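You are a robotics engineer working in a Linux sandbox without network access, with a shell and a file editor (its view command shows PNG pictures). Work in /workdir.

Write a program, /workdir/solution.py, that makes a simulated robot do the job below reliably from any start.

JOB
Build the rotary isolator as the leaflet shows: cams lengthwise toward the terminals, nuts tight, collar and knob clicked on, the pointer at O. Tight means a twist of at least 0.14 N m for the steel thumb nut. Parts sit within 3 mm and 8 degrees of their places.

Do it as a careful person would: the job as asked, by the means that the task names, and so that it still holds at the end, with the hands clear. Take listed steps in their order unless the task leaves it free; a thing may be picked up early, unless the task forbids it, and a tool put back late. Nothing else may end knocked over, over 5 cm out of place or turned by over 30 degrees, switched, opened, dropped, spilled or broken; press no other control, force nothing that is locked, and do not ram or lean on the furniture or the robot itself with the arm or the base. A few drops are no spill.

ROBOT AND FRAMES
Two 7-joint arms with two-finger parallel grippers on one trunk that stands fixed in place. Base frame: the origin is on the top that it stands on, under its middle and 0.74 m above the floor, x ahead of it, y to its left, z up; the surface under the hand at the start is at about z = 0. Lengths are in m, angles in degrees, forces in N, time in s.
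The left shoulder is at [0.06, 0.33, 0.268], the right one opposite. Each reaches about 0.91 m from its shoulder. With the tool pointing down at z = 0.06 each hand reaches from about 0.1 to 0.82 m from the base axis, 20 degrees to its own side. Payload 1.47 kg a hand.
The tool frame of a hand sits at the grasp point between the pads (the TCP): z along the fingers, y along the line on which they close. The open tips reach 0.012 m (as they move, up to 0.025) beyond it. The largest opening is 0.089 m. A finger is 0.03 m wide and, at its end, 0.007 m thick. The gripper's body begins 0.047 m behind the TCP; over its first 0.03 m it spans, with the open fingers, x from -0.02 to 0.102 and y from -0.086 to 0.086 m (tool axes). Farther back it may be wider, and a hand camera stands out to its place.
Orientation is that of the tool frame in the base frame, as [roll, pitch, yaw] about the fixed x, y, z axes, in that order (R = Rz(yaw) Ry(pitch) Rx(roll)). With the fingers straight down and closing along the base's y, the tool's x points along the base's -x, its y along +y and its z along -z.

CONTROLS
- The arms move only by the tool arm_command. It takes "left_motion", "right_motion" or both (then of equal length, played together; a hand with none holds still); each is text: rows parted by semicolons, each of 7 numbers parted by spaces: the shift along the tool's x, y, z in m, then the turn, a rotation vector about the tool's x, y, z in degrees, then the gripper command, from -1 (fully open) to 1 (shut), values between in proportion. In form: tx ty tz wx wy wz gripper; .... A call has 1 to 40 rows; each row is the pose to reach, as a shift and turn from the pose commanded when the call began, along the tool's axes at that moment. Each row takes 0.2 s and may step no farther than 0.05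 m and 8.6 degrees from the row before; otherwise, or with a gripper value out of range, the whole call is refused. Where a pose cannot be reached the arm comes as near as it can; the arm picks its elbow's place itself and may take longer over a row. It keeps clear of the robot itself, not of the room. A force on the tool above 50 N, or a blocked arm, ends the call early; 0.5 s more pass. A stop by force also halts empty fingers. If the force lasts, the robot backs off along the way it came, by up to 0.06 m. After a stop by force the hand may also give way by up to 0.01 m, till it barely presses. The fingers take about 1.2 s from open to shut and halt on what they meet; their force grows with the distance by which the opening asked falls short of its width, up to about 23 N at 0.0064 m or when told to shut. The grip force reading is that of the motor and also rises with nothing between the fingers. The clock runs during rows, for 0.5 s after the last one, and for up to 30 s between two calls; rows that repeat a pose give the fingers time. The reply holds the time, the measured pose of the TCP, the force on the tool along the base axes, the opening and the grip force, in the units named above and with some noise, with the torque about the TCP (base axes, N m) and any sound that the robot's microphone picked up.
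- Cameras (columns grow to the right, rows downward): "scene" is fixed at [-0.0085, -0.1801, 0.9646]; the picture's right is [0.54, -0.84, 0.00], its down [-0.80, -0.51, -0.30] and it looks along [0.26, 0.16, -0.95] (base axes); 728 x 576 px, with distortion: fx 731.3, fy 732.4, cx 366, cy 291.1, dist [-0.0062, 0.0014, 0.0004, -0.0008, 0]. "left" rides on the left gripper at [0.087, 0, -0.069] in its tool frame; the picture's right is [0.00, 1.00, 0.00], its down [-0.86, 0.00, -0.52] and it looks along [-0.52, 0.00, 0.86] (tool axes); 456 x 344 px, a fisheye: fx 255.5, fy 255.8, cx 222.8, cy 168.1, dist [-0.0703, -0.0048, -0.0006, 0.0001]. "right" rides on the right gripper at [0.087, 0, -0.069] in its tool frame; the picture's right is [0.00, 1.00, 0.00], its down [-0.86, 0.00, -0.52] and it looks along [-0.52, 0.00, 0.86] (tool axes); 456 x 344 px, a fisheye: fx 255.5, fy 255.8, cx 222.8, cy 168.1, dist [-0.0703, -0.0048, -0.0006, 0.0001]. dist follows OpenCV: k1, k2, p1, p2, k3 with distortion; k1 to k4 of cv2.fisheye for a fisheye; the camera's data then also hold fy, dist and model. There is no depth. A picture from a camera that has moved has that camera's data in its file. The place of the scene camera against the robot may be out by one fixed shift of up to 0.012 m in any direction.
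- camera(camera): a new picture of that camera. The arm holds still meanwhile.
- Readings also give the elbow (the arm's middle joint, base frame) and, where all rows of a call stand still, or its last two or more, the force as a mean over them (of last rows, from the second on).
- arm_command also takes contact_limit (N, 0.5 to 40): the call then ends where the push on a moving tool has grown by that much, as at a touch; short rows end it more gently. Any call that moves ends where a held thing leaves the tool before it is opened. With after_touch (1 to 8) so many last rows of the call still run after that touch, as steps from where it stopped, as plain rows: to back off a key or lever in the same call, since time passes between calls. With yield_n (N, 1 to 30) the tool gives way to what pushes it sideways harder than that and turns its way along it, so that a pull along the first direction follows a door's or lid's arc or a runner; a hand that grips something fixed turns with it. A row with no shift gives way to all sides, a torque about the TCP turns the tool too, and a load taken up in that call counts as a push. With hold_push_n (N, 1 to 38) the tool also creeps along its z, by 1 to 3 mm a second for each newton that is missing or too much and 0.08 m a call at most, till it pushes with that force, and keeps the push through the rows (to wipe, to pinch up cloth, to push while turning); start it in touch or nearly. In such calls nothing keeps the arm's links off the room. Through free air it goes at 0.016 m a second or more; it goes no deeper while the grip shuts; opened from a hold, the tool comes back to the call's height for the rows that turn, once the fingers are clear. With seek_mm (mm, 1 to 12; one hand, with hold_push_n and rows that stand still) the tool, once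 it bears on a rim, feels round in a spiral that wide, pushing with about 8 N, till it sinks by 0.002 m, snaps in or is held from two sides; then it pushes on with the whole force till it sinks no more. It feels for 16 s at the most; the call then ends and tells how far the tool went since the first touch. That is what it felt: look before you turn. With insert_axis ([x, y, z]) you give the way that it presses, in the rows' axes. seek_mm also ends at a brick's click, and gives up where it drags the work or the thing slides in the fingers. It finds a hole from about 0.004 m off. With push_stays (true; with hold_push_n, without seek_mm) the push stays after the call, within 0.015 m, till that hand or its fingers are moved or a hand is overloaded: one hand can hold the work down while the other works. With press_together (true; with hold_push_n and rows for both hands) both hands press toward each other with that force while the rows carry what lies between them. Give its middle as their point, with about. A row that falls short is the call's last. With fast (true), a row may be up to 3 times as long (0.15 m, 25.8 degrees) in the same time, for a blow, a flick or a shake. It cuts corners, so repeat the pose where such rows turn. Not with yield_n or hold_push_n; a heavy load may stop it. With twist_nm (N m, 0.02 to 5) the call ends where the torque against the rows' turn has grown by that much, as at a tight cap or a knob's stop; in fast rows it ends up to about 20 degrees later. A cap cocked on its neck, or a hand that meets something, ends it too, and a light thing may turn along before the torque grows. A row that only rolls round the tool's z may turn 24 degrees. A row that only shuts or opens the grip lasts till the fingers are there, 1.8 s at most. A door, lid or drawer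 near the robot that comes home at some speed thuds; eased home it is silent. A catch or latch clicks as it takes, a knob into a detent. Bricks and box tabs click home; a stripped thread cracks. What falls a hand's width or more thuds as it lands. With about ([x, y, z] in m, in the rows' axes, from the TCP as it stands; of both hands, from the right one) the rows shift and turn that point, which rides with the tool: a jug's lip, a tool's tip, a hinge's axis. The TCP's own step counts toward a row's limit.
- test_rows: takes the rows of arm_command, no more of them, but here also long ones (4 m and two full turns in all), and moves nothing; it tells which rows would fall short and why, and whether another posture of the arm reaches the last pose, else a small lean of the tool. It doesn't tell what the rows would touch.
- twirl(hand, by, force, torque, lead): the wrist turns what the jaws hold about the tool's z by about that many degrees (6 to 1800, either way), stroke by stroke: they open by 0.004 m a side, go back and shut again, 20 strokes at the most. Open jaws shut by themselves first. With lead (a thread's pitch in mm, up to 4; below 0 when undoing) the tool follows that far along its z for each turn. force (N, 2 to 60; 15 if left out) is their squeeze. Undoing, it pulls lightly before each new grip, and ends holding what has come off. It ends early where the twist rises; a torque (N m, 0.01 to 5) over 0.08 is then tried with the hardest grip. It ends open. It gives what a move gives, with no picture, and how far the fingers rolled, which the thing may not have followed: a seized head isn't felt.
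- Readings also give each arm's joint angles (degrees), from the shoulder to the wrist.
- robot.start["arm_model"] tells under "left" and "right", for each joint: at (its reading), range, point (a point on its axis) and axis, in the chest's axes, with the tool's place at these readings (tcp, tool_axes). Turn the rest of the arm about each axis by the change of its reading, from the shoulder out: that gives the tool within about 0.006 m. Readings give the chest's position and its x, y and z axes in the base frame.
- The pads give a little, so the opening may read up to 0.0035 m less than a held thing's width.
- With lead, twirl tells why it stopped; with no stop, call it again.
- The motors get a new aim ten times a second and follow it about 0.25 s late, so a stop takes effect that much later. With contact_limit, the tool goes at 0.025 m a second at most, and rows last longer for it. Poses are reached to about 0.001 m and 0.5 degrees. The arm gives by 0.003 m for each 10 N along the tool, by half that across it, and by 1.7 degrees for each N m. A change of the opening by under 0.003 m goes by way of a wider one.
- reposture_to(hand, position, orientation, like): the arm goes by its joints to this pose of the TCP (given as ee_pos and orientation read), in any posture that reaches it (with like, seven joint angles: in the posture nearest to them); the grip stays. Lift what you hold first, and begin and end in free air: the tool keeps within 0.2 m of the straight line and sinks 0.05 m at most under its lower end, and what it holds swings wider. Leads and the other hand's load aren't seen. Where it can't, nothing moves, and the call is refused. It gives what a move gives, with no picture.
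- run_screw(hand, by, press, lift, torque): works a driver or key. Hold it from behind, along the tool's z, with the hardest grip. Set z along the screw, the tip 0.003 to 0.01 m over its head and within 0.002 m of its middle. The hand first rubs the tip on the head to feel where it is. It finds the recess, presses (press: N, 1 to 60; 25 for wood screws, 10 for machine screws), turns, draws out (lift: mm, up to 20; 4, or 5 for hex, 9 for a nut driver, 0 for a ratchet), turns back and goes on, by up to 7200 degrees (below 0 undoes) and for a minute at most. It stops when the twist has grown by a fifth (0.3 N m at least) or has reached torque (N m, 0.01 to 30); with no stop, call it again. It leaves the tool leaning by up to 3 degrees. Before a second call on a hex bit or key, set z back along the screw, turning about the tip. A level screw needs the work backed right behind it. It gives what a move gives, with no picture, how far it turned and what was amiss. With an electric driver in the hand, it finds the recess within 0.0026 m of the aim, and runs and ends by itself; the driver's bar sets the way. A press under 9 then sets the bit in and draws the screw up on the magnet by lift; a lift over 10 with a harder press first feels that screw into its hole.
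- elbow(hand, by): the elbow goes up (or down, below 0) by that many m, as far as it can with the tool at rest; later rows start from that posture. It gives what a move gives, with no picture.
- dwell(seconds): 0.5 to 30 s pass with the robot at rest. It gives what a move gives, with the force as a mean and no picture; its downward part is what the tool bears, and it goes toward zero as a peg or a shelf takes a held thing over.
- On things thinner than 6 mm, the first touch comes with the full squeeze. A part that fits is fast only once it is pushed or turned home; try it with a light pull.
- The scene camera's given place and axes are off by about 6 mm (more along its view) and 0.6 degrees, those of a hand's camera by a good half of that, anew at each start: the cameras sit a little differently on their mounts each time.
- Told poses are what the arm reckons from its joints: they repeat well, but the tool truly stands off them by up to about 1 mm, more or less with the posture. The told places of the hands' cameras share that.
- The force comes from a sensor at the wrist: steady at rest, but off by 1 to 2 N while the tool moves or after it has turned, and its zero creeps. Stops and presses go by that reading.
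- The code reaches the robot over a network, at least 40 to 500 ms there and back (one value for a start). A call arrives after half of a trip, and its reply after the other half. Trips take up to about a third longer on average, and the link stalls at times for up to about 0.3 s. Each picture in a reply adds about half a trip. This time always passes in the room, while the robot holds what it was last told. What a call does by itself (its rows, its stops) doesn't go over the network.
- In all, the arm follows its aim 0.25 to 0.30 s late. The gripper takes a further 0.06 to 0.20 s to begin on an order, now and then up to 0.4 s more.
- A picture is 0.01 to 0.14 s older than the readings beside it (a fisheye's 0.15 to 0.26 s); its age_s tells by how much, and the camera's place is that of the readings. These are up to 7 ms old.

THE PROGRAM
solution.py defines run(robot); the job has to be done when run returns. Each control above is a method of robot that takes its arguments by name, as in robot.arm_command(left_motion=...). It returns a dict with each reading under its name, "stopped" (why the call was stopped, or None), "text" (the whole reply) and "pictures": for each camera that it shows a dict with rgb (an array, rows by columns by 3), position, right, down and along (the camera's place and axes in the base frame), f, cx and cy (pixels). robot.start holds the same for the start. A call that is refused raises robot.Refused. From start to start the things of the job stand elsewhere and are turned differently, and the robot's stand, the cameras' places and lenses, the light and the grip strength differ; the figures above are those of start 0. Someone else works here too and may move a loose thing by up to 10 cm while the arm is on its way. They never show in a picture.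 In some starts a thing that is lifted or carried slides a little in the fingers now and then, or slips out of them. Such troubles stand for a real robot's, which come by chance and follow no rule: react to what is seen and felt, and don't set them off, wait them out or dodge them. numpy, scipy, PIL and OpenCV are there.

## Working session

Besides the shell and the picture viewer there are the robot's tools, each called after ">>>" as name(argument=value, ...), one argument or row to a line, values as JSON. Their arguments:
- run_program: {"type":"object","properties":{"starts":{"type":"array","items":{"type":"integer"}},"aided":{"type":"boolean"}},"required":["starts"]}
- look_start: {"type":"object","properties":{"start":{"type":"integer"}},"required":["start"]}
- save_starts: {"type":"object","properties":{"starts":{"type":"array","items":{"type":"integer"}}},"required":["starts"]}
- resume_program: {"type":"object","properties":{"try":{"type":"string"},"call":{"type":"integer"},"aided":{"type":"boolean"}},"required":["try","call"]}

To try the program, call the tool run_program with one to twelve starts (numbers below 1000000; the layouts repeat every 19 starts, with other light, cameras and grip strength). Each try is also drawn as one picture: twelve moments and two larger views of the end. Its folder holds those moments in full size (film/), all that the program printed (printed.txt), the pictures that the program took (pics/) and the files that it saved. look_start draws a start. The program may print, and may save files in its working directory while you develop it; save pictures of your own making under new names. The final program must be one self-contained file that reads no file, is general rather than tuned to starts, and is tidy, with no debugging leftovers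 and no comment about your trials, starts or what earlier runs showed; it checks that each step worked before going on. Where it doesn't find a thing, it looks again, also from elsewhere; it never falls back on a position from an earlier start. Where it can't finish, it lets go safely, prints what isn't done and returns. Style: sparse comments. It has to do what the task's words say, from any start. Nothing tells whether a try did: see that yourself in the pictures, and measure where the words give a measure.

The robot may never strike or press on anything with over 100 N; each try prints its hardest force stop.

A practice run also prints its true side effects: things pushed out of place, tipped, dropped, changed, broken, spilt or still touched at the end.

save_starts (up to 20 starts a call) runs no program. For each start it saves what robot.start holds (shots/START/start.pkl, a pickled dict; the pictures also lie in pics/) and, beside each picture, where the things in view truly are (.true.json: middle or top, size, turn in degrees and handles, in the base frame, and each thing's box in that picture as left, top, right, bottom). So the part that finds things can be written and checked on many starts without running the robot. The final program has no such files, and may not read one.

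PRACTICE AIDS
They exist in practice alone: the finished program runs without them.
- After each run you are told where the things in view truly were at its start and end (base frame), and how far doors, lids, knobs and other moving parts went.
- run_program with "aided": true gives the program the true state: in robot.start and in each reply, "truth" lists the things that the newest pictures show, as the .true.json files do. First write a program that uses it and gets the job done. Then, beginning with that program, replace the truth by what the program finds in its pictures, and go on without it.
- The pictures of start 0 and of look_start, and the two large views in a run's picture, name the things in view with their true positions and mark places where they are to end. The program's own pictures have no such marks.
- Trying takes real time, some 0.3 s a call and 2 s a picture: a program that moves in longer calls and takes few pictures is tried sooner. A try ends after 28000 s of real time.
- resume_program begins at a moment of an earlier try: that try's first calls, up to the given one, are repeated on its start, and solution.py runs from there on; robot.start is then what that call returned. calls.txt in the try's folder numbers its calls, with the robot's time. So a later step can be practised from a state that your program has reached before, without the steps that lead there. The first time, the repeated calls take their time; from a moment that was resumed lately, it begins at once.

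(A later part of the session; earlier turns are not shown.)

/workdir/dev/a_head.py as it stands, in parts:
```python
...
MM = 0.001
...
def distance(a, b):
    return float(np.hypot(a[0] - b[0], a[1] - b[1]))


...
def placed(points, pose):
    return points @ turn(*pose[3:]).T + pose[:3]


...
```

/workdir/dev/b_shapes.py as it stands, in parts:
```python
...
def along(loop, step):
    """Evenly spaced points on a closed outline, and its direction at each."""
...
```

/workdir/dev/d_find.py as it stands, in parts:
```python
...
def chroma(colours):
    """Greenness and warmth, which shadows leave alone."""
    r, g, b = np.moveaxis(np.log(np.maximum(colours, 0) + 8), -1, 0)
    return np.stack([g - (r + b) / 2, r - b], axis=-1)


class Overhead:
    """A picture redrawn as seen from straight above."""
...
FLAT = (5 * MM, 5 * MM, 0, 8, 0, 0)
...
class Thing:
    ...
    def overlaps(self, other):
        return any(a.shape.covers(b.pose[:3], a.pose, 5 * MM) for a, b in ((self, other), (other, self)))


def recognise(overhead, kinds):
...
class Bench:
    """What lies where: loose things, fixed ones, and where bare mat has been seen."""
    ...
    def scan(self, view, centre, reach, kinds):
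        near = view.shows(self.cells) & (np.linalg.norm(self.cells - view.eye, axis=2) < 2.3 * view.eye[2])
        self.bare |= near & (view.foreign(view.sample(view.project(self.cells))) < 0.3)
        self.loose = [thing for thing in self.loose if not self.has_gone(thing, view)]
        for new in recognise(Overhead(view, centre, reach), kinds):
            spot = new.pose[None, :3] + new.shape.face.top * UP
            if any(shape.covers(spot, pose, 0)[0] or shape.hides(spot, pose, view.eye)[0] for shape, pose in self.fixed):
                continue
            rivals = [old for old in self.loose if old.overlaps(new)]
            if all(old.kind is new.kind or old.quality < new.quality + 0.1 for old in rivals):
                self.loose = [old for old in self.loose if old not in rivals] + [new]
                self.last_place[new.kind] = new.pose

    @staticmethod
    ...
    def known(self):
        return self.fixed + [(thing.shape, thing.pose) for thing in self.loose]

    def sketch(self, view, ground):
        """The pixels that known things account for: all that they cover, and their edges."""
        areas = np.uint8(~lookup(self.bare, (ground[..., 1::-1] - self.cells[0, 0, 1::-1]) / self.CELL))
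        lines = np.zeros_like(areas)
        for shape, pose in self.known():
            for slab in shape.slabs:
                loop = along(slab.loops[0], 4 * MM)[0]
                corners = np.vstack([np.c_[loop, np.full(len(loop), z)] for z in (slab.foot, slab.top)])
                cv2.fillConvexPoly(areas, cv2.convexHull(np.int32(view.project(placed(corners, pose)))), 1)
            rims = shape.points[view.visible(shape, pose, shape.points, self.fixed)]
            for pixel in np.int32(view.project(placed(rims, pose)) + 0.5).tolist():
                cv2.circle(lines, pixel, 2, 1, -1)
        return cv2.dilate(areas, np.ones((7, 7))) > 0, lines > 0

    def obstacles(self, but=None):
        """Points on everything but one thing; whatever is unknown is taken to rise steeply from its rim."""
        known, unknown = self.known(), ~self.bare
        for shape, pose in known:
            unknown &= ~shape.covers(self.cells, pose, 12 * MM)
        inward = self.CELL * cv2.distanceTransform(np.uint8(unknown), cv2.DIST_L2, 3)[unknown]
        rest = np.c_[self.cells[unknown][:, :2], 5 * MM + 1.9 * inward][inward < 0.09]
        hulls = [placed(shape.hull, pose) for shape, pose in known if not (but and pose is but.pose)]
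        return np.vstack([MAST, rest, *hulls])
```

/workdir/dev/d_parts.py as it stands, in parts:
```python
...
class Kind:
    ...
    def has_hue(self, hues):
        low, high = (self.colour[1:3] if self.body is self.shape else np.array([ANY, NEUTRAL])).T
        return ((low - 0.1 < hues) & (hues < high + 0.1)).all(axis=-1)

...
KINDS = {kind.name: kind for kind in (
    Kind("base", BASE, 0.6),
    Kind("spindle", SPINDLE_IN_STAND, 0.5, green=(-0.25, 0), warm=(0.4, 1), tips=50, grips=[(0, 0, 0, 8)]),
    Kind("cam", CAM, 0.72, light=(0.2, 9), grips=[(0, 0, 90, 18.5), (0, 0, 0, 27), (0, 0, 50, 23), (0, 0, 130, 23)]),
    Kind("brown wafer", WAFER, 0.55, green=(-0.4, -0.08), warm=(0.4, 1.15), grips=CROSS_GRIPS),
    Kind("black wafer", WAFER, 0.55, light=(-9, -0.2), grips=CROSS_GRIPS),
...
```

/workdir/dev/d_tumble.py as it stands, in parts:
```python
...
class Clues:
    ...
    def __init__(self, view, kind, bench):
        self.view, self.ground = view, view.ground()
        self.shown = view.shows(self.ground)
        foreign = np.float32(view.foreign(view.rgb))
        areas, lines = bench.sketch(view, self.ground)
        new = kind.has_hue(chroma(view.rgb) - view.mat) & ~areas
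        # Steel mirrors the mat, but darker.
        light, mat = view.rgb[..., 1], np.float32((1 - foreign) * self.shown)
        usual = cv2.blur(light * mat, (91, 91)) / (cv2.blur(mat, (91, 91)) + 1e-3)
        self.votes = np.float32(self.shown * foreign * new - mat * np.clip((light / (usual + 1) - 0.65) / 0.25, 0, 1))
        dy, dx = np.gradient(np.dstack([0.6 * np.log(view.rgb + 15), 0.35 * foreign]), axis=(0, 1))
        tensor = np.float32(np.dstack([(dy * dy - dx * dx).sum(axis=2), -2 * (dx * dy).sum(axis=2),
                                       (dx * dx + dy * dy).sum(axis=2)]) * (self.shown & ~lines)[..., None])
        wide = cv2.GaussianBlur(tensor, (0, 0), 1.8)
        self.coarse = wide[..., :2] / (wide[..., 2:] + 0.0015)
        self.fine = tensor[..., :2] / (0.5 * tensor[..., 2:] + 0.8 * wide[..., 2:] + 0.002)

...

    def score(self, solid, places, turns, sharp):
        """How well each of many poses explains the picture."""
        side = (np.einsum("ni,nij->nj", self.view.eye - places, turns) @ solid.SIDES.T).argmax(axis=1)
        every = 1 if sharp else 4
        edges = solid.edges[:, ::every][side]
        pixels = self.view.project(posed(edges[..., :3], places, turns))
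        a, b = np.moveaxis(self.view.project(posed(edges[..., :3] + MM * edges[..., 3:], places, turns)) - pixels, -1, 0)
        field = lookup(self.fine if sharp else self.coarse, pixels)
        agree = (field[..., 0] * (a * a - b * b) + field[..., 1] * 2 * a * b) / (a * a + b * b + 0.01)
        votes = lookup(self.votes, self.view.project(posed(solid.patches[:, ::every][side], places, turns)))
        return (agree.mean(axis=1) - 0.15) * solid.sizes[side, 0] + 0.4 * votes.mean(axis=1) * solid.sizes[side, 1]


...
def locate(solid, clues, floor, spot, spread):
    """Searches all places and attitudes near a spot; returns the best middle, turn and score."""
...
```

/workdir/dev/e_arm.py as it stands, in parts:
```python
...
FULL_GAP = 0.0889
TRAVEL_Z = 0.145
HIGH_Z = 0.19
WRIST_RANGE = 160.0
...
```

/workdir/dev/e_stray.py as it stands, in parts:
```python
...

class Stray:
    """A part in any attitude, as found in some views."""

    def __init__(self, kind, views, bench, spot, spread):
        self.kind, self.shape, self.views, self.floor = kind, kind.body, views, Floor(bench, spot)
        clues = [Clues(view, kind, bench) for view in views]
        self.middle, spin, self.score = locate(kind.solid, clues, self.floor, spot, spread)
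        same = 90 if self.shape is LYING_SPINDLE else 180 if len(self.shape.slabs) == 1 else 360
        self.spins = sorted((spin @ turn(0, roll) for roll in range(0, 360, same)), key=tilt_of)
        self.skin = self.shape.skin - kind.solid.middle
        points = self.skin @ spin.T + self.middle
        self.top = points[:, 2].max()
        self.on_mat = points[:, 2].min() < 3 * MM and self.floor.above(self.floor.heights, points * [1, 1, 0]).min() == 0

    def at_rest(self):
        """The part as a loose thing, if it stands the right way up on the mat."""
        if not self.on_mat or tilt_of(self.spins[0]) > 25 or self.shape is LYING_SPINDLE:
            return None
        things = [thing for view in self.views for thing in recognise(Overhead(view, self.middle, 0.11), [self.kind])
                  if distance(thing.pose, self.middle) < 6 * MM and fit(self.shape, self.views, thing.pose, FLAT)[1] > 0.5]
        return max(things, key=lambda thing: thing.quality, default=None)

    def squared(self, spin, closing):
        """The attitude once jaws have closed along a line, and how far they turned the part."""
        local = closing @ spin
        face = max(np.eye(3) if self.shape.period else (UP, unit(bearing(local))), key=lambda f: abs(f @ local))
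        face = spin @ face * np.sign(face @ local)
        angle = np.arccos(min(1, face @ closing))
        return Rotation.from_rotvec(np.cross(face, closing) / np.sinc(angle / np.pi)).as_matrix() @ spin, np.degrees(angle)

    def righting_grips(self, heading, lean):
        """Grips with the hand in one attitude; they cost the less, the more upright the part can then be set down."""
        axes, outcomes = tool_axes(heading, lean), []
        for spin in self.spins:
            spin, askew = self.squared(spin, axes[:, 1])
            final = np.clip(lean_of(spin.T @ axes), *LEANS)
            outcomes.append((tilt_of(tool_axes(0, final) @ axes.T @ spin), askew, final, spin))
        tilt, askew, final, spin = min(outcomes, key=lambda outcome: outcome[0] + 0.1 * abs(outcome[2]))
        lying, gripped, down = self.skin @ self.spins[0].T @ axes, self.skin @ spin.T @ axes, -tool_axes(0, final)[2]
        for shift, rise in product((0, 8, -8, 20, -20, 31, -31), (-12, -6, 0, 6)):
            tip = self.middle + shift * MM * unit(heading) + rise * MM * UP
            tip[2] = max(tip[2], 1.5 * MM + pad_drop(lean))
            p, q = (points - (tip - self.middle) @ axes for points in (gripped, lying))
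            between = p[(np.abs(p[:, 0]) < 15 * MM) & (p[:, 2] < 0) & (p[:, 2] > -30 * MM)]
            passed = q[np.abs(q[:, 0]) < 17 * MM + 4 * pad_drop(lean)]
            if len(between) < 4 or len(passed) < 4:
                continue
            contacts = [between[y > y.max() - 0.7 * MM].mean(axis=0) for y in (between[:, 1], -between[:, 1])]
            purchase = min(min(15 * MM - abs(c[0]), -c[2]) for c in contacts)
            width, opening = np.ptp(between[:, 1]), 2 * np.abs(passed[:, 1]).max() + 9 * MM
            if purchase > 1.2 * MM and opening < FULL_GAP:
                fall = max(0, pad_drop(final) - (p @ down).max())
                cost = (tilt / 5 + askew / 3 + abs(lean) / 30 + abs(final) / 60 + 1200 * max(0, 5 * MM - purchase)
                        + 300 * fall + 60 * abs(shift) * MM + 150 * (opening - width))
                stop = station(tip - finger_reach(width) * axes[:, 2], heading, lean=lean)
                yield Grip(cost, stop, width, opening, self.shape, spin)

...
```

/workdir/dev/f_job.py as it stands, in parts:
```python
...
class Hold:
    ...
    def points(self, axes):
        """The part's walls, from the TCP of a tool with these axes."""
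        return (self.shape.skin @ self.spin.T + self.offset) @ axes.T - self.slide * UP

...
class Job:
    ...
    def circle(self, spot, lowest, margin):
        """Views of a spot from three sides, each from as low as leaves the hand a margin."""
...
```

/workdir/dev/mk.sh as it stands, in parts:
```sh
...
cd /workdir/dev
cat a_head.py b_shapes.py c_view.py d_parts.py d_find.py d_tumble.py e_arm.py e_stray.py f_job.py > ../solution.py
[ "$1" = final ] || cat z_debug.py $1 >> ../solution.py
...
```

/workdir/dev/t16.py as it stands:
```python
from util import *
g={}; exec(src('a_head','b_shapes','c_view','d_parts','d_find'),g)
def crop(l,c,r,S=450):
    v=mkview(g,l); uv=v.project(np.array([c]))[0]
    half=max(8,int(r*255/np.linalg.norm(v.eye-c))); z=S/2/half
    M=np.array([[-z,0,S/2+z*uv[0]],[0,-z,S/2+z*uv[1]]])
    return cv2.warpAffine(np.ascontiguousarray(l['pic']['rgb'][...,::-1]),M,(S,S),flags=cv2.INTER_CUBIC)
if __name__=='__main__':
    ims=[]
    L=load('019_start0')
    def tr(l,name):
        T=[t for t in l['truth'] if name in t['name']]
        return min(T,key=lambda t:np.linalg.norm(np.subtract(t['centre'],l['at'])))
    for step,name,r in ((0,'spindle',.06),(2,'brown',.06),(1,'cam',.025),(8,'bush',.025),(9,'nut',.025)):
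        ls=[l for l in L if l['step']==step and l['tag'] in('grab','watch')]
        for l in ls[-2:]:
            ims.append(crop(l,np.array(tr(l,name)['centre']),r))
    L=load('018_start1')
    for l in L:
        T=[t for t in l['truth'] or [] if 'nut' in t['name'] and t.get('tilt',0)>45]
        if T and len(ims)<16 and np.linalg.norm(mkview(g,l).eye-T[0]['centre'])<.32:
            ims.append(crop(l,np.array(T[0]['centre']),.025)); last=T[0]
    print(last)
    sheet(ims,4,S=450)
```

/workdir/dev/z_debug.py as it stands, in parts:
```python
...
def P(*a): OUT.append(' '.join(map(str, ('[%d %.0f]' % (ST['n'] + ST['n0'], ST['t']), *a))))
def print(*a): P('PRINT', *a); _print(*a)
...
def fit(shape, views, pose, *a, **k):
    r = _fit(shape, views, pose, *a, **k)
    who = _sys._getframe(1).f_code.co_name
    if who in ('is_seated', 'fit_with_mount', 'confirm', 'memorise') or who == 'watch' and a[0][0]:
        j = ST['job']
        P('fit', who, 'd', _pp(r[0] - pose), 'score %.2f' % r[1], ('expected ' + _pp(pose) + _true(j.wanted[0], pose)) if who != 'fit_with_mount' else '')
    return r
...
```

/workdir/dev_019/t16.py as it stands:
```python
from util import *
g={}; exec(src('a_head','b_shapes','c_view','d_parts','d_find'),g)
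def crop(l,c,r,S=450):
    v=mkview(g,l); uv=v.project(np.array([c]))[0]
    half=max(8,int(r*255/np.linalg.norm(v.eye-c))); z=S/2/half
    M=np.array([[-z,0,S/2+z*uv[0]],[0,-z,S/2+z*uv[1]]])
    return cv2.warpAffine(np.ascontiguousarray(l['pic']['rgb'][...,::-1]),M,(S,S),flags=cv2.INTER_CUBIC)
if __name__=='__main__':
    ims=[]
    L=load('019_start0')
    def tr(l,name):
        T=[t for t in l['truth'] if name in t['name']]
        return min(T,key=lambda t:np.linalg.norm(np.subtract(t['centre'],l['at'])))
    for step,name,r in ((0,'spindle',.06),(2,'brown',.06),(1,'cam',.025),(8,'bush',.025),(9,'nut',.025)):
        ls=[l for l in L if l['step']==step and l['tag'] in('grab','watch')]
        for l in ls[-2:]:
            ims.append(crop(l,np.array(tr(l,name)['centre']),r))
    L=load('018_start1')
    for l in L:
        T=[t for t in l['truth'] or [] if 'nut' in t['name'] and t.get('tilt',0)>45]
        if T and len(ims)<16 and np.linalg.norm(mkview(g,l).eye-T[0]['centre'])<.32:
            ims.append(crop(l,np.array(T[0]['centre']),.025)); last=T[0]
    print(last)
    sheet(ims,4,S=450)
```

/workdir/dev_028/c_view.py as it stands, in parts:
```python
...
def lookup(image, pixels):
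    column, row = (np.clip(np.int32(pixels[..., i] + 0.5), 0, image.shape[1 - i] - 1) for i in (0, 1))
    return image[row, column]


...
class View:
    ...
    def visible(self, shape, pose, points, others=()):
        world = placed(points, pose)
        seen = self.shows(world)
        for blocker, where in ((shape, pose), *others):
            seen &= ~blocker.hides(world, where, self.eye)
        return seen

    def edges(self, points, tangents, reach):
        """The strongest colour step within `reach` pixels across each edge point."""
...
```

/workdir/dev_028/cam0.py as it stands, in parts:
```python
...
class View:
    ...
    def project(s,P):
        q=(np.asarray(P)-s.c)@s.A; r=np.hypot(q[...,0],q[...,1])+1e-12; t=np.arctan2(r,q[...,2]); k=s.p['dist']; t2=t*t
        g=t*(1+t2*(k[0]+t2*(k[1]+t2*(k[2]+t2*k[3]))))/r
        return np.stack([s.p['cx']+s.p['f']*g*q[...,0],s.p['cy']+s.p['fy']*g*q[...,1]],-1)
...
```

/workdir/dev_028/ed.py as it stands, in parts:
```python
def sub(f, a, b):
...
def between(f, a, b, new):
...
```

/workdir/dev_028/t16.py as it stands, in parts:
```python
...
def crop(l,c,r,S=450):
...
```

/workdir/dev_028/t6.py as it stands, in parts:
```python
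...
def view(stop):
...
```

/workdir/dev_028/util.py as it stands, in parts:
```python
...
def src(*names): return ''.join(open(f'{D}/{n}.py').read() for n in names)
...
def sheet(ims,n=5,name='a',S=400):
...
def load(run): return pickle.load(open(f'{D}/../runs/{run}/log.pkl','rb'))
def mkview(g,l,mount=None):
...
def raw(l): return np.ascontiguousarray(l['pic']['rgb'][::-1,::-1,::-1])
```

```bash
cd /workdir; python3 - <<'EOF'
import json,glob
for f in sorted(glob.glob('shots/*/pics/*scene*.true.json'))[:19]:
    T=json.load(open(f)); T=T if isinstance(T,list) else T.get('things',T)
    for t in T:
        if 'leaflet' in t['name']: print(f.split('/')[1], {k:v for k,v in t.items() if k not in('name','box')}, [u['centre'] for u in T if 'hub' in u['name']])
EOF
cd dev; python3 - <<'EOF'
from util import *
L=load('029_start16')
ls=[l for l in L if 300<l['n']<325]
for l in ls: print(l['n'],l['tag'],l['arm'],(l['at']*1000).round())
cv2.imwrite('../v/a.png',np.hstack([raw(l) for l in ls[-4:]]))
EOF
sed -n 305,325p ../runs/029_start16/calls.txt | cut -c1-200
```

```text
0 {'centre': [0.58, -0.022, 0.133], 'size': [0.42, 0.193, 0.265], 'yaw': -92.0, 'tilt': 0, 'foot_top_z': [0.0, 0.265]} [[0.325, 0.02, 0.012]]
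10 {'centre': [0.601, -0.023, 0.133], 'size': [0.42, 0.193, 0.265], 'yaw': -83.0, 'tilt': 0, 'foot_top_z': [0.0, 0.265]} [[0.325, -0.03, 0.012]]
11 {'centre': [0.587, 0.11, 0.133], 'size': [0.42, 0.193, 0.265], 'yaw': -94.0, 'tilt': 0, 'foot_top_z': [0.0, 0.265]} [[0.325, 0.12, 0.012]]
12 {'centre': [0.615, -0.007, 0.133], 'size': [0.42, 0.193, 0.265], 'yaw': -89.0, 'tilt': 0, 'foot_top_z': [0.0, 0.265]} [[0.325, 0.02, 0.012]]
13 {'centre': [0.557, 0.029, 0.133], 'size': [0.42, 0.193, 0.265], 'yaw': -87.0, 'tilt': 0, 'foot_top_z': [0.0, 0.265]} [[0.275, 0.07, 0.012]]
14 {'centre': [0.595, 0.023, 0.133], 'size': [0.42, 0.193, 0.265], 'yaw': -98.0, 'tilt': 0, 'foot_top_z': [0.0, 0.265]} [[0.325, 0.02, 0.012]]
15 {'centre': [0.515, -0.128, 0.133], 'size': [0.42, 0.193, 0.265], 'yaw': -87.0, 'tilt': 0, 'foot_top_z': [0.0, 0.265]} []
16 {'centre': [0.615, 0.068, 0.133], 'size': [0.42, 0.193, 0.265], 'yaw': -91.0, 'tilt': 0, 'foot_top_z': [0.0, 0.265]} [[0.325, 0.12, 0.012]]
17 {'centre': [0.606, -0.051, 0.133], 'size': [0.42, 0.193, 0.265], 'yaw': -95.0, 'tilt': 0, 'foot_top_z': [0.0, 0.265]} [[0.325, 0.02, 0.012]]
18 {'centre': [0.606, 0.121, 0.133], 'size': [0.42, 0.193, 0.265], 'yaw': -90.0, 'tilt': 0, 'foot_top_z': [0.0, 0.265]} [[0.325, 0.12, 0.012]]
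2 {'centre': [0.61, 0.031, 0.133], 'size': [0.42, 0.193, 0.265], 'yaw': -91.0, 'tilt': 0, 'foot_top_z': [0.0, 0.265]} [[0.325, 0.12, 0.012]]
3 {'centre': [0.607, 0.057, 0.133], 'size': [0.42, 0.193, 0.265], 'yaw': -87.0, 'tilt': 0, 'foot_top_z': [0.0, 0.265]} [[0.325, 0.12, 0.012]]
4 {'centre': [0.592, -0.057, 0.133], 'size': [0.42, 0.193, 0.265], 'yaw': -92.0, 'tilt': 0, 'foot_top_z': [0.0, 0.265]} [[0.325, -0.03, 0.012]]
6 {'centre': [0.557, -0.116, 0.133], 'size': [0.42, 0.193, 0.265], 'yaw': -88.0, 'tilt': 0, 'foot_top_z': [0.0, 0.265]} []
8 {'centre': [0.573, -0.102, 0.133], 'size': [0.42, 0.193, 0.265], 'yaw': -84.0, 'tilt': 0, 'foot_top_z': [0.0, 0.265]} []
9 {'centre': [0.536, -0.014, 0.133], 'size': [0.42, 0.193, 0.265], 'yaw': -88.0, 'tilt': 0, 'foot_top_z': [0.0, 0.265]} [[0.275, 0.07, 0.012]]
305 inspect right [ 365. -274.   61.]
311 view_from left [440. 139. 200.]
314 circle left [566. 294. 142.]
322 circle left [307. 101. 196.]
305 560.7 s camera
306 562.6 s arm_command
307 571.0 s arm_command
308 572.0 s reposture_to
309 572.3 s test_rows
310 576.2 s arm_command
311 576.5 s camera
312 577.2 s test_rows
313 583.2 s arm_command
314 583.4 s camera
315 585.1 s arm_command
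316 585.4 s test_rows
317 589.8 s arm_command
318 591.2 s arm_command
319 592.3 s arm_command
320 592.6 s test_rows
321 597.8 s arm_command
322 598.0 s camera
323 598.8 s test_rows
324 603.0 s arm_command
325 603.2 s camera
```

```bash
cd /workdir/dev; cat > t24.py <<'EOF'
from t16 import *
import sys
ims=[]
for a in sys.argv[1:]:
    run,n=a.split(':'); L=load(run); ls=[l for l in L if l['n']<=int(n) and 'found' in l][-3:]
    for l in ls: 
        im=crop(l,l['found'][0],.05,300); cv2.circle(im,(150,150),3,(255,0,255),-1); cv2.putText(im,'%s %.2f'%(a[4:],l['found'][2]),(3,16),0,.55,(0,255,255),1); ims.append(im)
sheet(ims,6,S=300)
EOF
python3 t24.py 029_start0:170 029_start0:245 029_start0:856 029_start16:226 029_start16:478 029_start16:927; cd ../runs;  F='PRINT|FAILED|HALTED|REFUSED|INSPECT|STRAY|SEIZE|DOUBT|end;'; for s in 3 12; do echo "#### $s"; grep -E "$F" 029_start$s/out.txt | sed -E 's/ views [0-9] z \[[^]]*\]//; s/ J \[.*//; s/spread /s/; s/PRINT Trying again: //; s/truth d //' | grep -v "tilt [0-9] score .* mat 1" | cut -c1-130; done
```

```text
#### 3
[78 129] the spindle is not seen in its place.
[97 157] INSPECT spindle [378.9 140.3  10. ] s36 -> [344.4 144.4  23.5] tilt 11 score 0.46 mat 0 [-1.4 -0.4  0.5] tilt 90
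[111 183] INSPECT spindle [344.4 144.4  23.5] s10 -> [343.3 144.9  23.4] tilt 7 score 0.52 mat 0 [-0.3 -0.9  0.6] tilt 90
[112 183] STRAY PLAN left cost 8.6 [373.4 139.7  46. ] [-9.9 25. ] wrist 21 w 8 o 26 LYING_SPINDLE
[116 201] SEIZE True gap 0.0079 upright lean 26
[142 237] STRAY PLAN left cost -6.2 [454.3 341.1  30.4] [ 1.7 25. ] wrist 0 w 8 o 28 SPINDLE
[146 255] SEIZE True gap 0.0079 upright lean -65
[155 273] PRINT OK spindle
[171 294] the nut slipped out of the fingers.
[208 350] PRINT OK nut
[223 370] the knob slipped out of the fingers.
[257 421] PRINT OK knob
[271 440] the cam slipped out of the fingers.
[283 457] INSPECT cam [-1.5 12.1 10. ] s23 -> [10.1 -6.7 12. ] tilt 61 score 0.88 mat 1 [ 63.9 -68.3  -5. ] tilt 0
[286 457] INSPECT cam [10.1 -6.7 12. ] s10 -> None [ 63.9 -68.3  -5. ] tilt 0
[291 473] INSPECT cam [ 35. -35.  10.] s23 -> None [ 39. -40.  -3.] tilt 0
[310 508] INSPECT cam [336.4 -71.8  10. ] s23 -> [335.6 -71.5   9.4] tilt 88 score 0.81 mat 1 [ 0.4 -0.5 -0.4] tilt 90
[311 508] STRAY PLAN right cost 7.8 [337.  -76.5  29. ] [-74.8  12. ] wrist -117 w 27 o 42 CAM
[315 525] SEIZE True gap 0.0263 upright lean -76
[341 572] INSPECT cam [310.1 -67.7  10. ] s23 -> [310.5 -67.5   9.5] tilt 89 score 0.97 mat 1 [ 0.5 -0.5 -0.5] tilt 90
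[342 572] STRAY PLAN right cost 8.9 [313.5 -71.7  29. ] [-55.5  12. ] wrist -101 w 27 o 44 CAM
[346 588] SEIZE True gap 0.0266 upright lean -77
[389 662] PRINT OK cam
[419 699] the bush slipped out of the fingers.
[453 749] PRINT OK bush
[469 774] the collar slipped out of the fingers.
[493 814] INSPECT collar [477.   75.2  10. ] s34 -> [472.1  84.5  26.3] tilt 91 score 0.73 mat 1 [-1.1 -0.5 -0.3] tilt 90
[496 830] STRAY PLAN left cost 4.4 [466.7  91.9  52. ] [125.9  25. ] wrist 156 w 56 o 73 COLLAR
[500 846] SEIZE True gap 0.0562 upright lean -66
[548 926] PRINT OK collar
[563 948] the nut slipped out of the fingers.
[597 995] PRINT OK nut
[613 1016] the brown wafer slipped out of the fingers.
[663 1096] PRINT OK brown wafer
[678 1118] the cam slipped out of the fingers.
[729 1209] PRINT OK cam
[750 1240] the top plate is not seen in its place.
[767 1262] INSPECT top plate [389.4 137.3  10. ] s39 -> [385.2 139.6   6.7] tilt 6 score 1.05 mat 0 [-0.2 -0.6 -0.7] tilt 5
[768 1262] STRAY PLAN left cost 20.6 [385.2 139.6  16.7] [41.2  0. ] wrist 72 w 94 o 82 PLATE
[772 1284] SEIZE True gap 0.0724 upright lean -7
[813 1350] PRINT OK top plate
[813 1350] PRINT The isolator is built.
[814 1353] end; real 1590 s, 159 pictures
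#### 12
[78 125] the spindle is not seen in its place.
[95 147] INSPECT spindle [393.5  14.2  10. ] s36 -> [409.1  26.2  11.9] tilt 17 score 0.73 mat 0 [-0.1  0.8 -1.9] tilt 81
[96 147] STRAY PLAN right cost 10.3 [397.4  17.2  30.2] [397.4  12. ] wrist -8 w 8 o 27 LYING_SPINDLE
[100 167] SEIZE True gap 0.008 upright lean 23
[124 197] STRAY PLAN right cost -6.2 [ 342.7 -112.2   30.4] [37.7 25. ] wrist 0 w 8 o 28 SPINDLE
[128 217] SEIZE True gap 0.008 upright lean -65
[138 235] PRINT OK spindle
[152 251] the nut slipped out of the fingers.
[169 272] INSPECT nut [ 305.9 -123.6   10. ] s22 -> [ 304.9 -124.1    7.4] tilt 179 score 0.90 mat 1 [ 0.1  0.1 -0.4] tilt 180
[170 272] STRAY PLAN right cost 25.2 [ 302.8 -138.7   25.7] [441.7 -65. ] wrist 43 w 22 o 39 NUT
[178 297] the nut slipped out of the fingers.
[195 318] INSPECT nut [ 291.2 -123.7   10. ] s22 -> [ 290.4 -124.1    7.4] tilt 178 score 0.88 mat 1 [-0.4  0.1 -0.4] tilt 180
[196 318] STRAY PLAN right cost 25.1 [ 290.6 -138.9   25.7] [ 90.7 -65. ] wrist 51 w 22 o 39 NUT
[200 337] SEIZE True gap 0.022 upright lean 114
[223 371] INSPECT nut [ 288.3 -146.4   10. ] s22 -> [ 289.7 -144.9   10.9] tilt 88 score 0.38 mat 1 [ 0.3 -0.1  0.1] tilt 90
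[226 380] STRAY PLAN left cost 7.2 [ 285.7 -148.2   29.4] [-140.7   12. ] wrist -76 w 22 o 39 NUT
[230 394] SEIZE True gap 0.0216 upright lean -76
[271 459] PRINT OK nut
[287 482] the knob slipped out of the fingers.
[312 518] INSPECT knob [374.  -51.7 112.4] s45 -> [338.3  -2.4  40.7] tilt 107 score 0.00 mat 0 [-787.3 -382.6 -765.7] tilt 130
[326 544] INSPECT knob [325.2  19.7   0. ] s75 -> [349.5  14.4  38.1] tilt 116 score 0.02 mat 0 [-798.5 -399.4 -763.1] tilt 130
[424 697] INSPECT knob [ 479.9 -274.4    0. ] s21 -> [ 486.9 -268.7   25.4] tilt 111 score -0.28 mat 0 [-935.9 -116.3 -750.4] tilt
[438 722] INSPECT knob [ 324.5 -307.7    0. ] s21 -> [ 335.5 -333.4   22.2] tilt 124 score -0.18 mat 0 [-784.5  -51.6 -747.2] tilt
[452 748] INSPECT knob [ 425.3 -179.6    0. ] s47 -> [ 429.2 -182.3   25.2] tilt 35 score -0.00 mat 0 [-878.2 -202.7 -750.2] tilt 
[468 780] INSPECT knob [245.2 129.6  -0. ] s21 -> [224.  108.2  25.2] tilt 124 score -0.31 mat 0 [-673.  -493.2 -750.2] tilt 130
[482 804] INSPECT knob [196.7  56.4   0. ] s57 -> [202.8  49.2  22.3] tilt 130 score -0.11 mat 0 [-651.8 -434.2 -747.3] tilt 130
[497 839] INSPECT knob [171.5 235.8   0. ] s57 -> [112.1 299.7  26. ] tilt 42 score 0.00 mat 1 [-561.1 -684.7 -751. ] tilt 130
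[513 875] INSPECT knob [ 249.5 -266.6    0. ] s24 -> [ 247.6 -266.4   19.8] tilt 108 score -0.32 mat 0 [-696.6 -118.6 -744.8] tilt
[527 900] INSPECT knob [ 216.7 -130.     0. ] s24 -> [ 229.1 -127.7   25.3] tilt 122 score -0.33 mat 0 [-678.1 -257.3 -750.3] tilt
[543 932] INSPECT knob [446.7  30.2   0. ] s57 -> [440.5  37.7  21.2] tilt 114 score 0.03 mat 0 [-889.5 -422.7 -746.2] tilt 130
[557 967] INSPECT knob [132.  -41.5   0. ] s24 -> [128.1 -37.2  32.9] tilt 88 score -0.32 mat 0 [-577.1 -347.8 -757.9] tilt 130
[572 995] INSPECT knob [425.3 246.9   0. ] s57 -> [435.6 260.9  28. ] tilt 104 score -0.06 mat 0 [-884.6 -645.9 -753. ] tilt 130
[588 1028] INSPECT knob [414.9 -94.9   0. ] s35 -> [412.9 -92.   35.3] tilt 112 score -0.19 mat 0 [-861.9 -293.  -760.3] tilt 130
[602 1053] INSPECT knob [325.2  19.7   0. ] s87 -> [349.1  13.2  34.4] tilt 91 score 0.02 mat 0 [-798.1 -398.2 -759.4] tilt 130
[602 1053] PRINT FAILED knob the knob was not found
[618 1092] the cam slipped out of the fingers.
[668 1166] PRINT OK cam
[687 1190] the bush is not seen in its place.
[707 1222] INSPECT bush [398.5  21.2  10. ] s22 -> [399.2  19.6   8.6] tilt 177 score 0.94 mat 1 [-0.2  0.4 -0.6] tilt 180
[708 1222] STRAY PLAN right cost 28.9 [401.6  20.5  37.3] [19.1 25. ] wrist -27 w 16 o 37 BUSH
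[712 1238] SEIZE True gap 0.0159 upright lean -158
[736 1276] INSPECT bush [ 324. -109.   10.] s22 -> [ 323.8 -109.9    8.3] tilt 179 score 0.96 mat 1 [-0.8 -0.1 -0.3] tilt 180
[737 1276] STRAY PLAN right cost 26.1 [ 342.3 -111.6   30.6] [-5.4 25. ] wrist -43 w 16 o 38 BUSH
[741 1291] SEIZE True gap 0.0159 upright lean -154
[744 1296] HALTED ('the right hand was stopped on its way',)
[749 1304] the bush slipped out of the fingers.
[799 1375] PRINT OK bush
[813 1395] the collar slipped out of the fingers.
[835 1430] INSPECT collar [487.9 113.4  10. ] s34 -> [491.8 109.7  28.3] tilt 90 score 0.66 mat 1 [ 0.2 -0.7 -0.3] tilt 90
[836 1430] STRAY PLAN left cost 4.4 [483.6 105.   42.7] [-150.6   25. ] wrist -123 w 52 o 69 COLLAR
[840 1450] SEIZE True gap 0.052 upright lean -65
[881 1518] PRINT OK collar
[895 1534] the nut slipped out of the fingers.
[911 1556] INSPECT nut [151.6 105.6  10. ] s22 -> [151.4 106.7   7.6] tilt 179 score 0.87 mat 1 [-0.4  0.3 -0.6] tilt 180
[912 1556] STRAY PLAN left cost 26.3 [153.7 102.   29.1] [296.5  12. ] wrist 4 w 22 o 35 NUT
[916 1572] SEIZE True gap 0.0216 upright lean -168
[940 1609] INSPECT nut [302.9 298.   10. ] s22 -> [304.7 298.3  11.9] tilt 95 score 0.49 mat 1 [-0.7 -0.3 -0.9] tilt 90
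[941 1609] STRAY PLAN left cost 6.8 [306.7 285.2  29.1] [-81.3  12. ] wrist -71 w 22 o 39 NUT
[945 1624] SEIZE True gap 0.0216 upright lean -82
[988 1689] PRINT OK nut
[1008 1719] the brown wafer is not seen in its place.
[1043 1775] PRINT OK brown wafer
[1057 1791] the cam slipped out of the fingers.
[1093 1845] PRINT OK cam
[1112 1869] the top plate is not seen in its place.
[1148 1928] PRINT OK top plate
[1148 1928] PRINT The isolator is built.
[1149 1932] end; real 2316 s, 236 pictures
```

View /workdir/v/a.png

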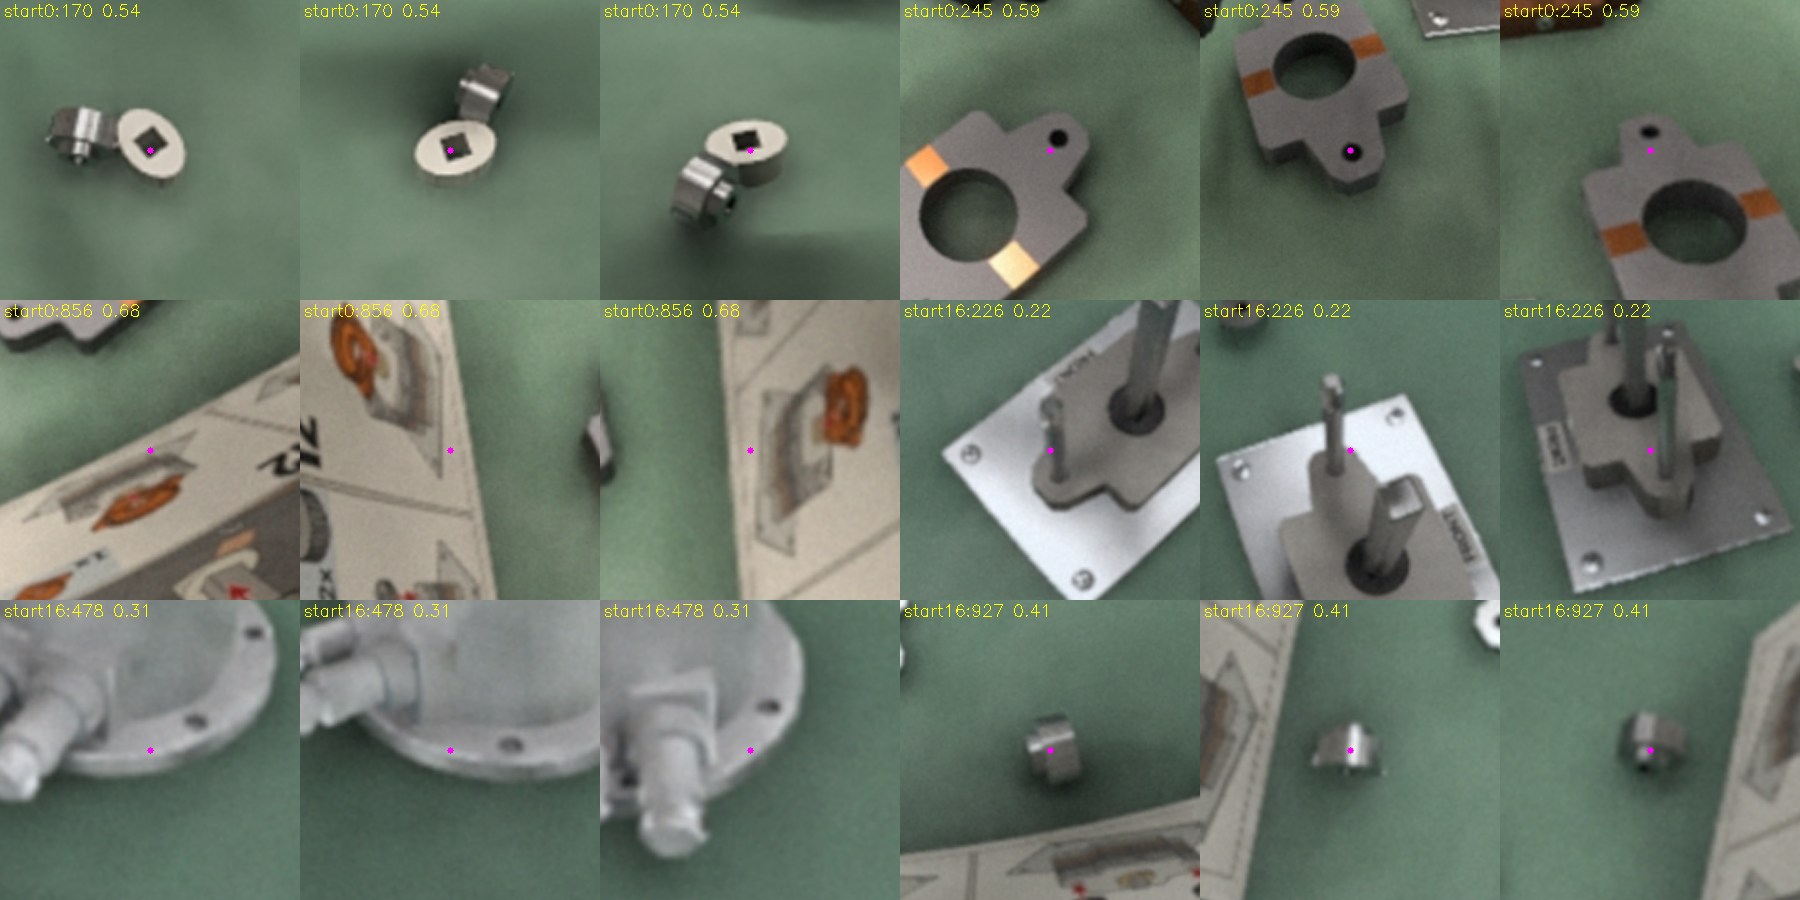

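```bash
cd /workdir/dev
python3 - <<'EOF'
from ed import *
sub('e_arm.py', 'HIGH_Z = 0.19', 'HIGH_Z = 0.23')
# posts count as known edges; the ring round a find
between('d_find.py', '    def sketch(self', '    def obstacles(', '''    def sketch(self, view):
        """The pixels that known things account for: all that they cover, and their edges."""
        areas, lines = np.zeros((2, *view.rgb.shape[:2]), np.uint8)
        for shape, pose in self.known():
            for slab in shape.slabs:
                loop = along(slab.loops[0], 4 * MM)[0]
                corners = np.vstack([np.c_[loop, np.full(len(loop), z)] for z in (slab.foot, slab.top)])
                outline = cv2.convexHull(np.int32(view.project(placed(corners, pose)) + 0.5))
                cv2.fillConvexPoly(areas, outline, 1)
                if slab.top - slab.foot > 50 * MM:
                    cv2.fillConvexPoly(lines, outline, 1)
            rims = shape.points[view.visible(shape, pose, shape.points, self.fixed)]
            for pixel in np.int32(view.project(placed(rims, pose)) + 0.5).tolist():
                cv2.circle(lines, pixel, 2, 1, -1)
        return cv2.dilate(areas, np.ones((7, 7))) > 0, lines > 0

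    def was_bare(self, points):
        return lookup(self.bare, (points[..., 1::-1] - self.cells[0, 0, 1::-1]) / self.CELL)

    def enter(self, thing):
        """Notes a thing in place of whatever was thought to lie there."""
        self.loose = [old for old in self.loose if not old.overlaps(thing)] + [thing]
        self.last_place[thing.kind] = thing.pose

''')
sub('d_find.py', '''            rivals = [old for old in self.loose if old.overlaps(new)]
            if all(old.kind is new.kind or old.quality < new.quality + 0.1 for old in rivals):
                self.loose = [old for old in self.loose if old not in rivals] + [new]
                self.last_place[new.kind] = new.pose
''', '''            if all(old.kind is new.kind or old.quality < new.quality + 0.1 for old in self.loose if old.overlaps(new)):
                self.enter(new)
''')
sub('d_find.py', '''        inward = self.CELL * cv2.distanceTransform(np.uint8(unknown), cv2.DIST_L2, 3)[unknown]
        rest = np.c_[self.cells[unknown][:, :2], 5 * MM + 1.9 * inward][inward < 0.09]
''', '''        inward = self.CELL * cv2.distanceTransform(np.uint8(unknown), cv2.DIST_L2, 3)
        # What stands at the back of the mat, like the leaflet, goes on rising right out to its sides.
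        bulky = cv2.morphologyEx(np.uint8(unknown), cv2.MORPH_OPEN, np.ones((5, 31))) & (self.cells[..., 0] > 0.38)
        inward = np.maximum(inward, self.CELL * np.maximum.accumulate(bulky).cumsum(axis=0))
        rest = np.dstack([self.cells[..., :2], 5 * MM + 1.9 * inward])[(inward > 0) & (inward < 0.14)]
''')
sub('d_tumble.py', '''        areas, lines = bench.sketch(view, self.ground)
        new = kind.has_hue(chroma(view.rgb) - view.mat) & ~areas
''', '''        areas, lines = bench.sketch(view)
        self.unexplained = foreign * self.shown * ~areas
        new = kind.has_hue(chroma(view.rgb) - view.mat) & cv2.erode(np.uint8(bench.was_bare(self.ground)), np.ones((7, 7)))
''')
sub('d_tumble.py', 'np.float32(self.shown * foreign * new - mat', 'np.float32(self.unexplained * new - mat')
sub('d_tumble.py', '''    def score(self, solid, places''', '''    def clutter(self, points):
        """How much of a margin round some points is neither mat nor anything known."""
        outside = np.ones(self.shown.shape, np.uint8)
        cv2.fillConvexPoly(outside, cv2.convexHull(np.int32(self.view.project(points))), 0)
        away = cv2.distanceTransform(outside, cv2.DIST_L2, 3)
        return self.unexplained[(away > 4) & (away < 12)].mean()

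    def score(self, solid, places''')
sub('e_stray.py', '''        self.middle, spin, self.score = locate(kind.solid, clues, self.floor, spot, spread)
''', '''        self.middle, spin, score = locate(kind.solid, clues, self.floor, spot, spread)
''')
sub('e_stray.py', '''        self.top = points[:, 2].max()
''', '''        self.top = points[:, 2].max()
        self.score = score - max(0, np.mean([clue.clutter(points) for clue in clues]) - 0.1)
''')
between('e_stray.py', '        things = [thing for view in self.views', '    def squared(', '''        things = plainly_seen(self.views, self.middle, [self.kind])
        return next((thing for thing in things if distance(thing.pose, self.middle) < 6 * MM), None)

''')
sub('e_stray.py', '''class Stray:''', '''def plainly_seen(views, spot, kinds):
    """The things near a spot that all of some views show lying flat, best first."""
    things = [thing for view in views for thing in recognise(Overhead(view, spot, 0.13), kinds)
              if fit(thing.shape, views, thing.pose, FLAT)[1] > 0.52]
    return sorted(things, key=lambda thing: -thing.quality)


class Stray:''')
sub('e_stray.py', 'if purchase > 1.2 * MM and opening < FULL_GAP:', 'if purchase > 1.2 * MM and width < opening - 4 * MM and opening < FULL_GAP:')
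sub('e_stray.py', '''                cost = (tilt / 5 + askew / 3''', '''                topples = np.interp(tilt, (0, 20, 40, 55, 100, 120, 180), (0, 2, 7, 18, 22, 30, 36))
                cost = (topples + askew / 3''')
EOF
cat > t25.py <<'EOF'
from util import *
import sys,time,glob
g={}; exec(src('a_head','b_shapes','c_view','d_parts','d_find','d_tumble','e_arm','e_stray'),g); globals().update(g)
np.set_printoptions(suppress=True,precision=1,linewidth=200)
NAMES={'WAFER':'grey wafer','CAM':'cam','PLATE':'top plate','BUSH':'bush','NUT':'nut','COLLAR':'collar','KNOB':'knob','SPINDLE_IN_STAND':'spindle'}
def groups(run):
    out={}
    for l in load(run):
        if 'found' in l: out.setdefault((l['found'][2],),[]).append(l)
    return [(run,ls) for ls in out.values()]
def bench_of(l):
    b=Bench(); b.bare=np.unpackbits(l['bare'])[:b.bare.size].reshape(b.bare.shape)>0
    for n,p in l['known']:
        if p[2]==0 and n in NAMES: b.loose.append(Thing(KINDS[NAMES[n]],p,2))
        else: b.fixed.append((g[n],p))
    return b
def one(a):
    run,ls=a; l=ls[-1]; k=KINDS[l['name']]; b=bench_of(l); views=[mkview(g,x) for x in ls]
    T=[t for x in ls for t in x['truth'] if k.name.split()[0] in t['name'] and k.name.split()[-1] in t['name']]
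    seen=plainly_seen(views,l['spot'],[x for x in KINDS.values() if x is not k and x.name not in('base','spindle')])
    odd=[t.kind.name for t in seen if not any(t.kind.name.split()[0] in u['name'] and distance(u['centre'],t.pose)<.004 and u['tilt']%180<3 for x in ls for u in x['truth'])]
    for t in seen[::-1]: b.enter(t)
    s=Stray(k,views,b,l['spot'],l['spread'])
    d=min([np.linalg.norm(s.middle-t['centre']) for t in T]+[9])
    return '%s:%-4d %-11s was %.2f now %.2f %s err %.0f %s'%(run[4:],l['n'],k.name,l['found'][2],s.score,'true ' if d<.006 else 'FALSE',d*1000,odd or '')
if __name__=='__main__':
    from multiprocessing import Pool
    G=[x for r in sys.argv[1:] for x in groups(r)]
    G=[x for x in G if 0.1<x[1][0]['found'][2]<0.9]
    with Pool(2) as P: res=P.map(one,G,chunksize=4)
    for r in sorted(res,key=lambda r:(('FALSE' in r),r.split('now')[1])): print(r)
EOF
export OMP_NUM_THREADS=1 OPENBLAS_NUM_THREADS=1; time python3 t25.py 029_start0 029_start3 029_start12 029_start16; awk -F'[][ ]' '$2>=170 && $2<=179 || $2>=737 && $2<=750' ../runs/029_start12/out.txt | cut -c1-260
```

```text
start0:773  collar      was 0.60 now 0.17 true  err 0 
start0:901  nut         was 0.35 now 0.35 true  err 1 
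start12:222  nut         was 0.38 now 0.38 true  err 0 
start16:926  nut         was 0.41 now 0.41 true  err 1 
start16:981  nut         was 0.42 now 0.42 true  err 1 
start3:110  spindle     was 0.52 now 0.47 true  err 1 
start16:952  nut         was 0.47 now 0.47 true  err 2 
start3:96   spindle     was 0.46 now 0.48 true  err 1 
start12:939  nut         was 0.49 now 0.49 true  err 1 
start12:834  collar      was 0.66 now 0.50 true  err 2 
start16:512  knob        was 0.65 now 0.63 true  err 1 
start16:758  bush        was 0.70 now 0.70 true  err 1 
start16:96   spindle     was 0.73 now 0.70 true  err 3 
start12:968  nut         was 0.71 now 0.71 true  err 1 
start3:492  collar      was 0.73 now 0.71 true  err 2 
start3:187  nut         was 0.75 now 0.73 true  err 1 
start16:658  knob        was 0.73 now 0.73 true  err 1 
start16:1045 nut         was 0.73 now 0.73 true  err 1 
start16:110  spindle     was 0.71 now 0.73 true  err 3 
start12:765  bush        was 0.75 now 0.74 true  err 0 
start16:1010 nut         was 0.74 now 0.74 true  err 1 
start12:94   spindle     was 0.73 now 0.74 true  err 2 
start0:663  bush        was 0.75 now 0.75 true  err 1 
start3:579  nut         was 0.75 now 0.75 true  err 1 
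start12:253  nut         was 0.76 now 0.76 true  err 0 
start0:933  nut         was 0.76 now 0.76 true  err 1 
start16:600  knob        was 0.76 now 0.76 true  err 1 
start16:1167 cam         was 0.76 now 0.76 true  err 1 
start16:542  knob        was 0.78 now 0.78 true  err 0 
start3:239  knob        was 0.78 now 0.78 true  err 2 
start16:571  knob        was 0.78 now 0.78 true  err 2 
start0:542  cam         was 0.82 now 0.80 true  err 1 
start0:691  bush        was 0.80 now 0.80 true  err 1 
start16:629  knob        was 0.80 now 0.80 true  err 1 
start3:309  cam         was 0.81 now 0.81 true  err 1 
start16:787  bush        was 0.85 now 0.85 true  err 0 
start0:458  knob        was 0.86 now 0.86 true  err 1 
start0:720  bush        was 0.86 now 0.86 true  err 1 
start12:911  nut         was 0.87 now 0.87 true  err 1 
start12:194  nut         was 0.88 now 0.88 true  err 1 
start0:394  nut         was 0.60 now -0.00 FALSE err 214 
start0:343  nut         was 0.61 now -0.00 FALSE err 219 
start0:878  nut         was 0.59 now -0.01 FALSE err 131 
start0:268  nut         was 0.58 now -0.01 FALSE err 213 
start0:420  nut         was 0.60 now -0.01 FALSE err 217 
start3:282  cam         was 0.88 now -0.01 FALSE err 94 
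start0:370  nut         was 0.59 now -0.02 FALSE err 221 
start0:169  nut         was 0.54 now -0.03 FALSE err 18 
start0:316  nut         was 0.60 now -0.03 FALSE err 219 
start0:244  nut         was 0.59 now -0.03 FALSE err 223 
start0:198  nut         was 0.56 now -0.15 FALSE err 45 
start16:477  nut         was 0.31 now -0.18 FALSE err 438 
start16:452  nut         was 0.29 now -0.18 FALSE err 454 
start0:292  nut         was 0.58 now 0.01 FALSE err 216 
start16:385  nut         was 0.17 now 0.02 FALSE err 100 
start16:225  nut         was 0.22 now 0.06 FALSE err 101 
start16:211  nut         was 0.15 now 0.11 FALSE err 106 
start16:253  nut         was 0.12 now 0.12 FALSE err 71 
start0:855  nut         was 0.68 now 0.18 FALSE err 184 
start16:371  nut         was 0.20 now 0.19 FALSE err 67 
start16:343  nut         was 0.21 now 0.19 FALSE err 69 
start16:239  nut         was 0.22 now 0.23 FALSE err 67 
[170 272] STRAY PLAN right cost 25.2 [ 302.8 -138.7   25.7] [441.7 -65. ] wrist 43 w 22 o 39 NUT
[174 290] arm_c {'contact_limit': 12.0} at [ 302.5 -138.2   69.7] part z 51.4 F [0.1, -0.1, 0.0] gap 0.0 J7 -127.5 Tz 0.01 | stopped in row 11 (right hand): the held thing left the tool; the commanded pose is now the measured one | 
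[178 297] PRINT Trying again: the nut slipped out of the fingers.
[737 1276] STRAY PLAN right cost 26.1 [ 342.3 -111.6   30.6] [-5.4 25. ] wrist -43 w 16 o 38 BUSH
[741 1291] SEIZE True gap 0.0159 upright lean -154 J [  7.4   6.1  22.3 132.1  13.6  63.6  27. ]
[743 1292] SET ON MAT [ 317.2 -115.6   29.5] [-39. -65.] wrist -79
[744 1296] arm_c {} at [ 317.1 -114.9  144.9] part z 123.5 F [0.6, 0.0, -0.4] gap 0.0 J7 124.5 Tz -0.05 | stopped in row 16 (right hand): the held thing left the tool; the commanded pose is now the measured one | heard: thud
[744 1296] HALTED ('the right hand was stopped on its way',)
[749 1304] PRINT Trying again: the bush slipped out of the fingers.
real	3m14.198s
user	6m8.512s
sys	0m3.892s
```

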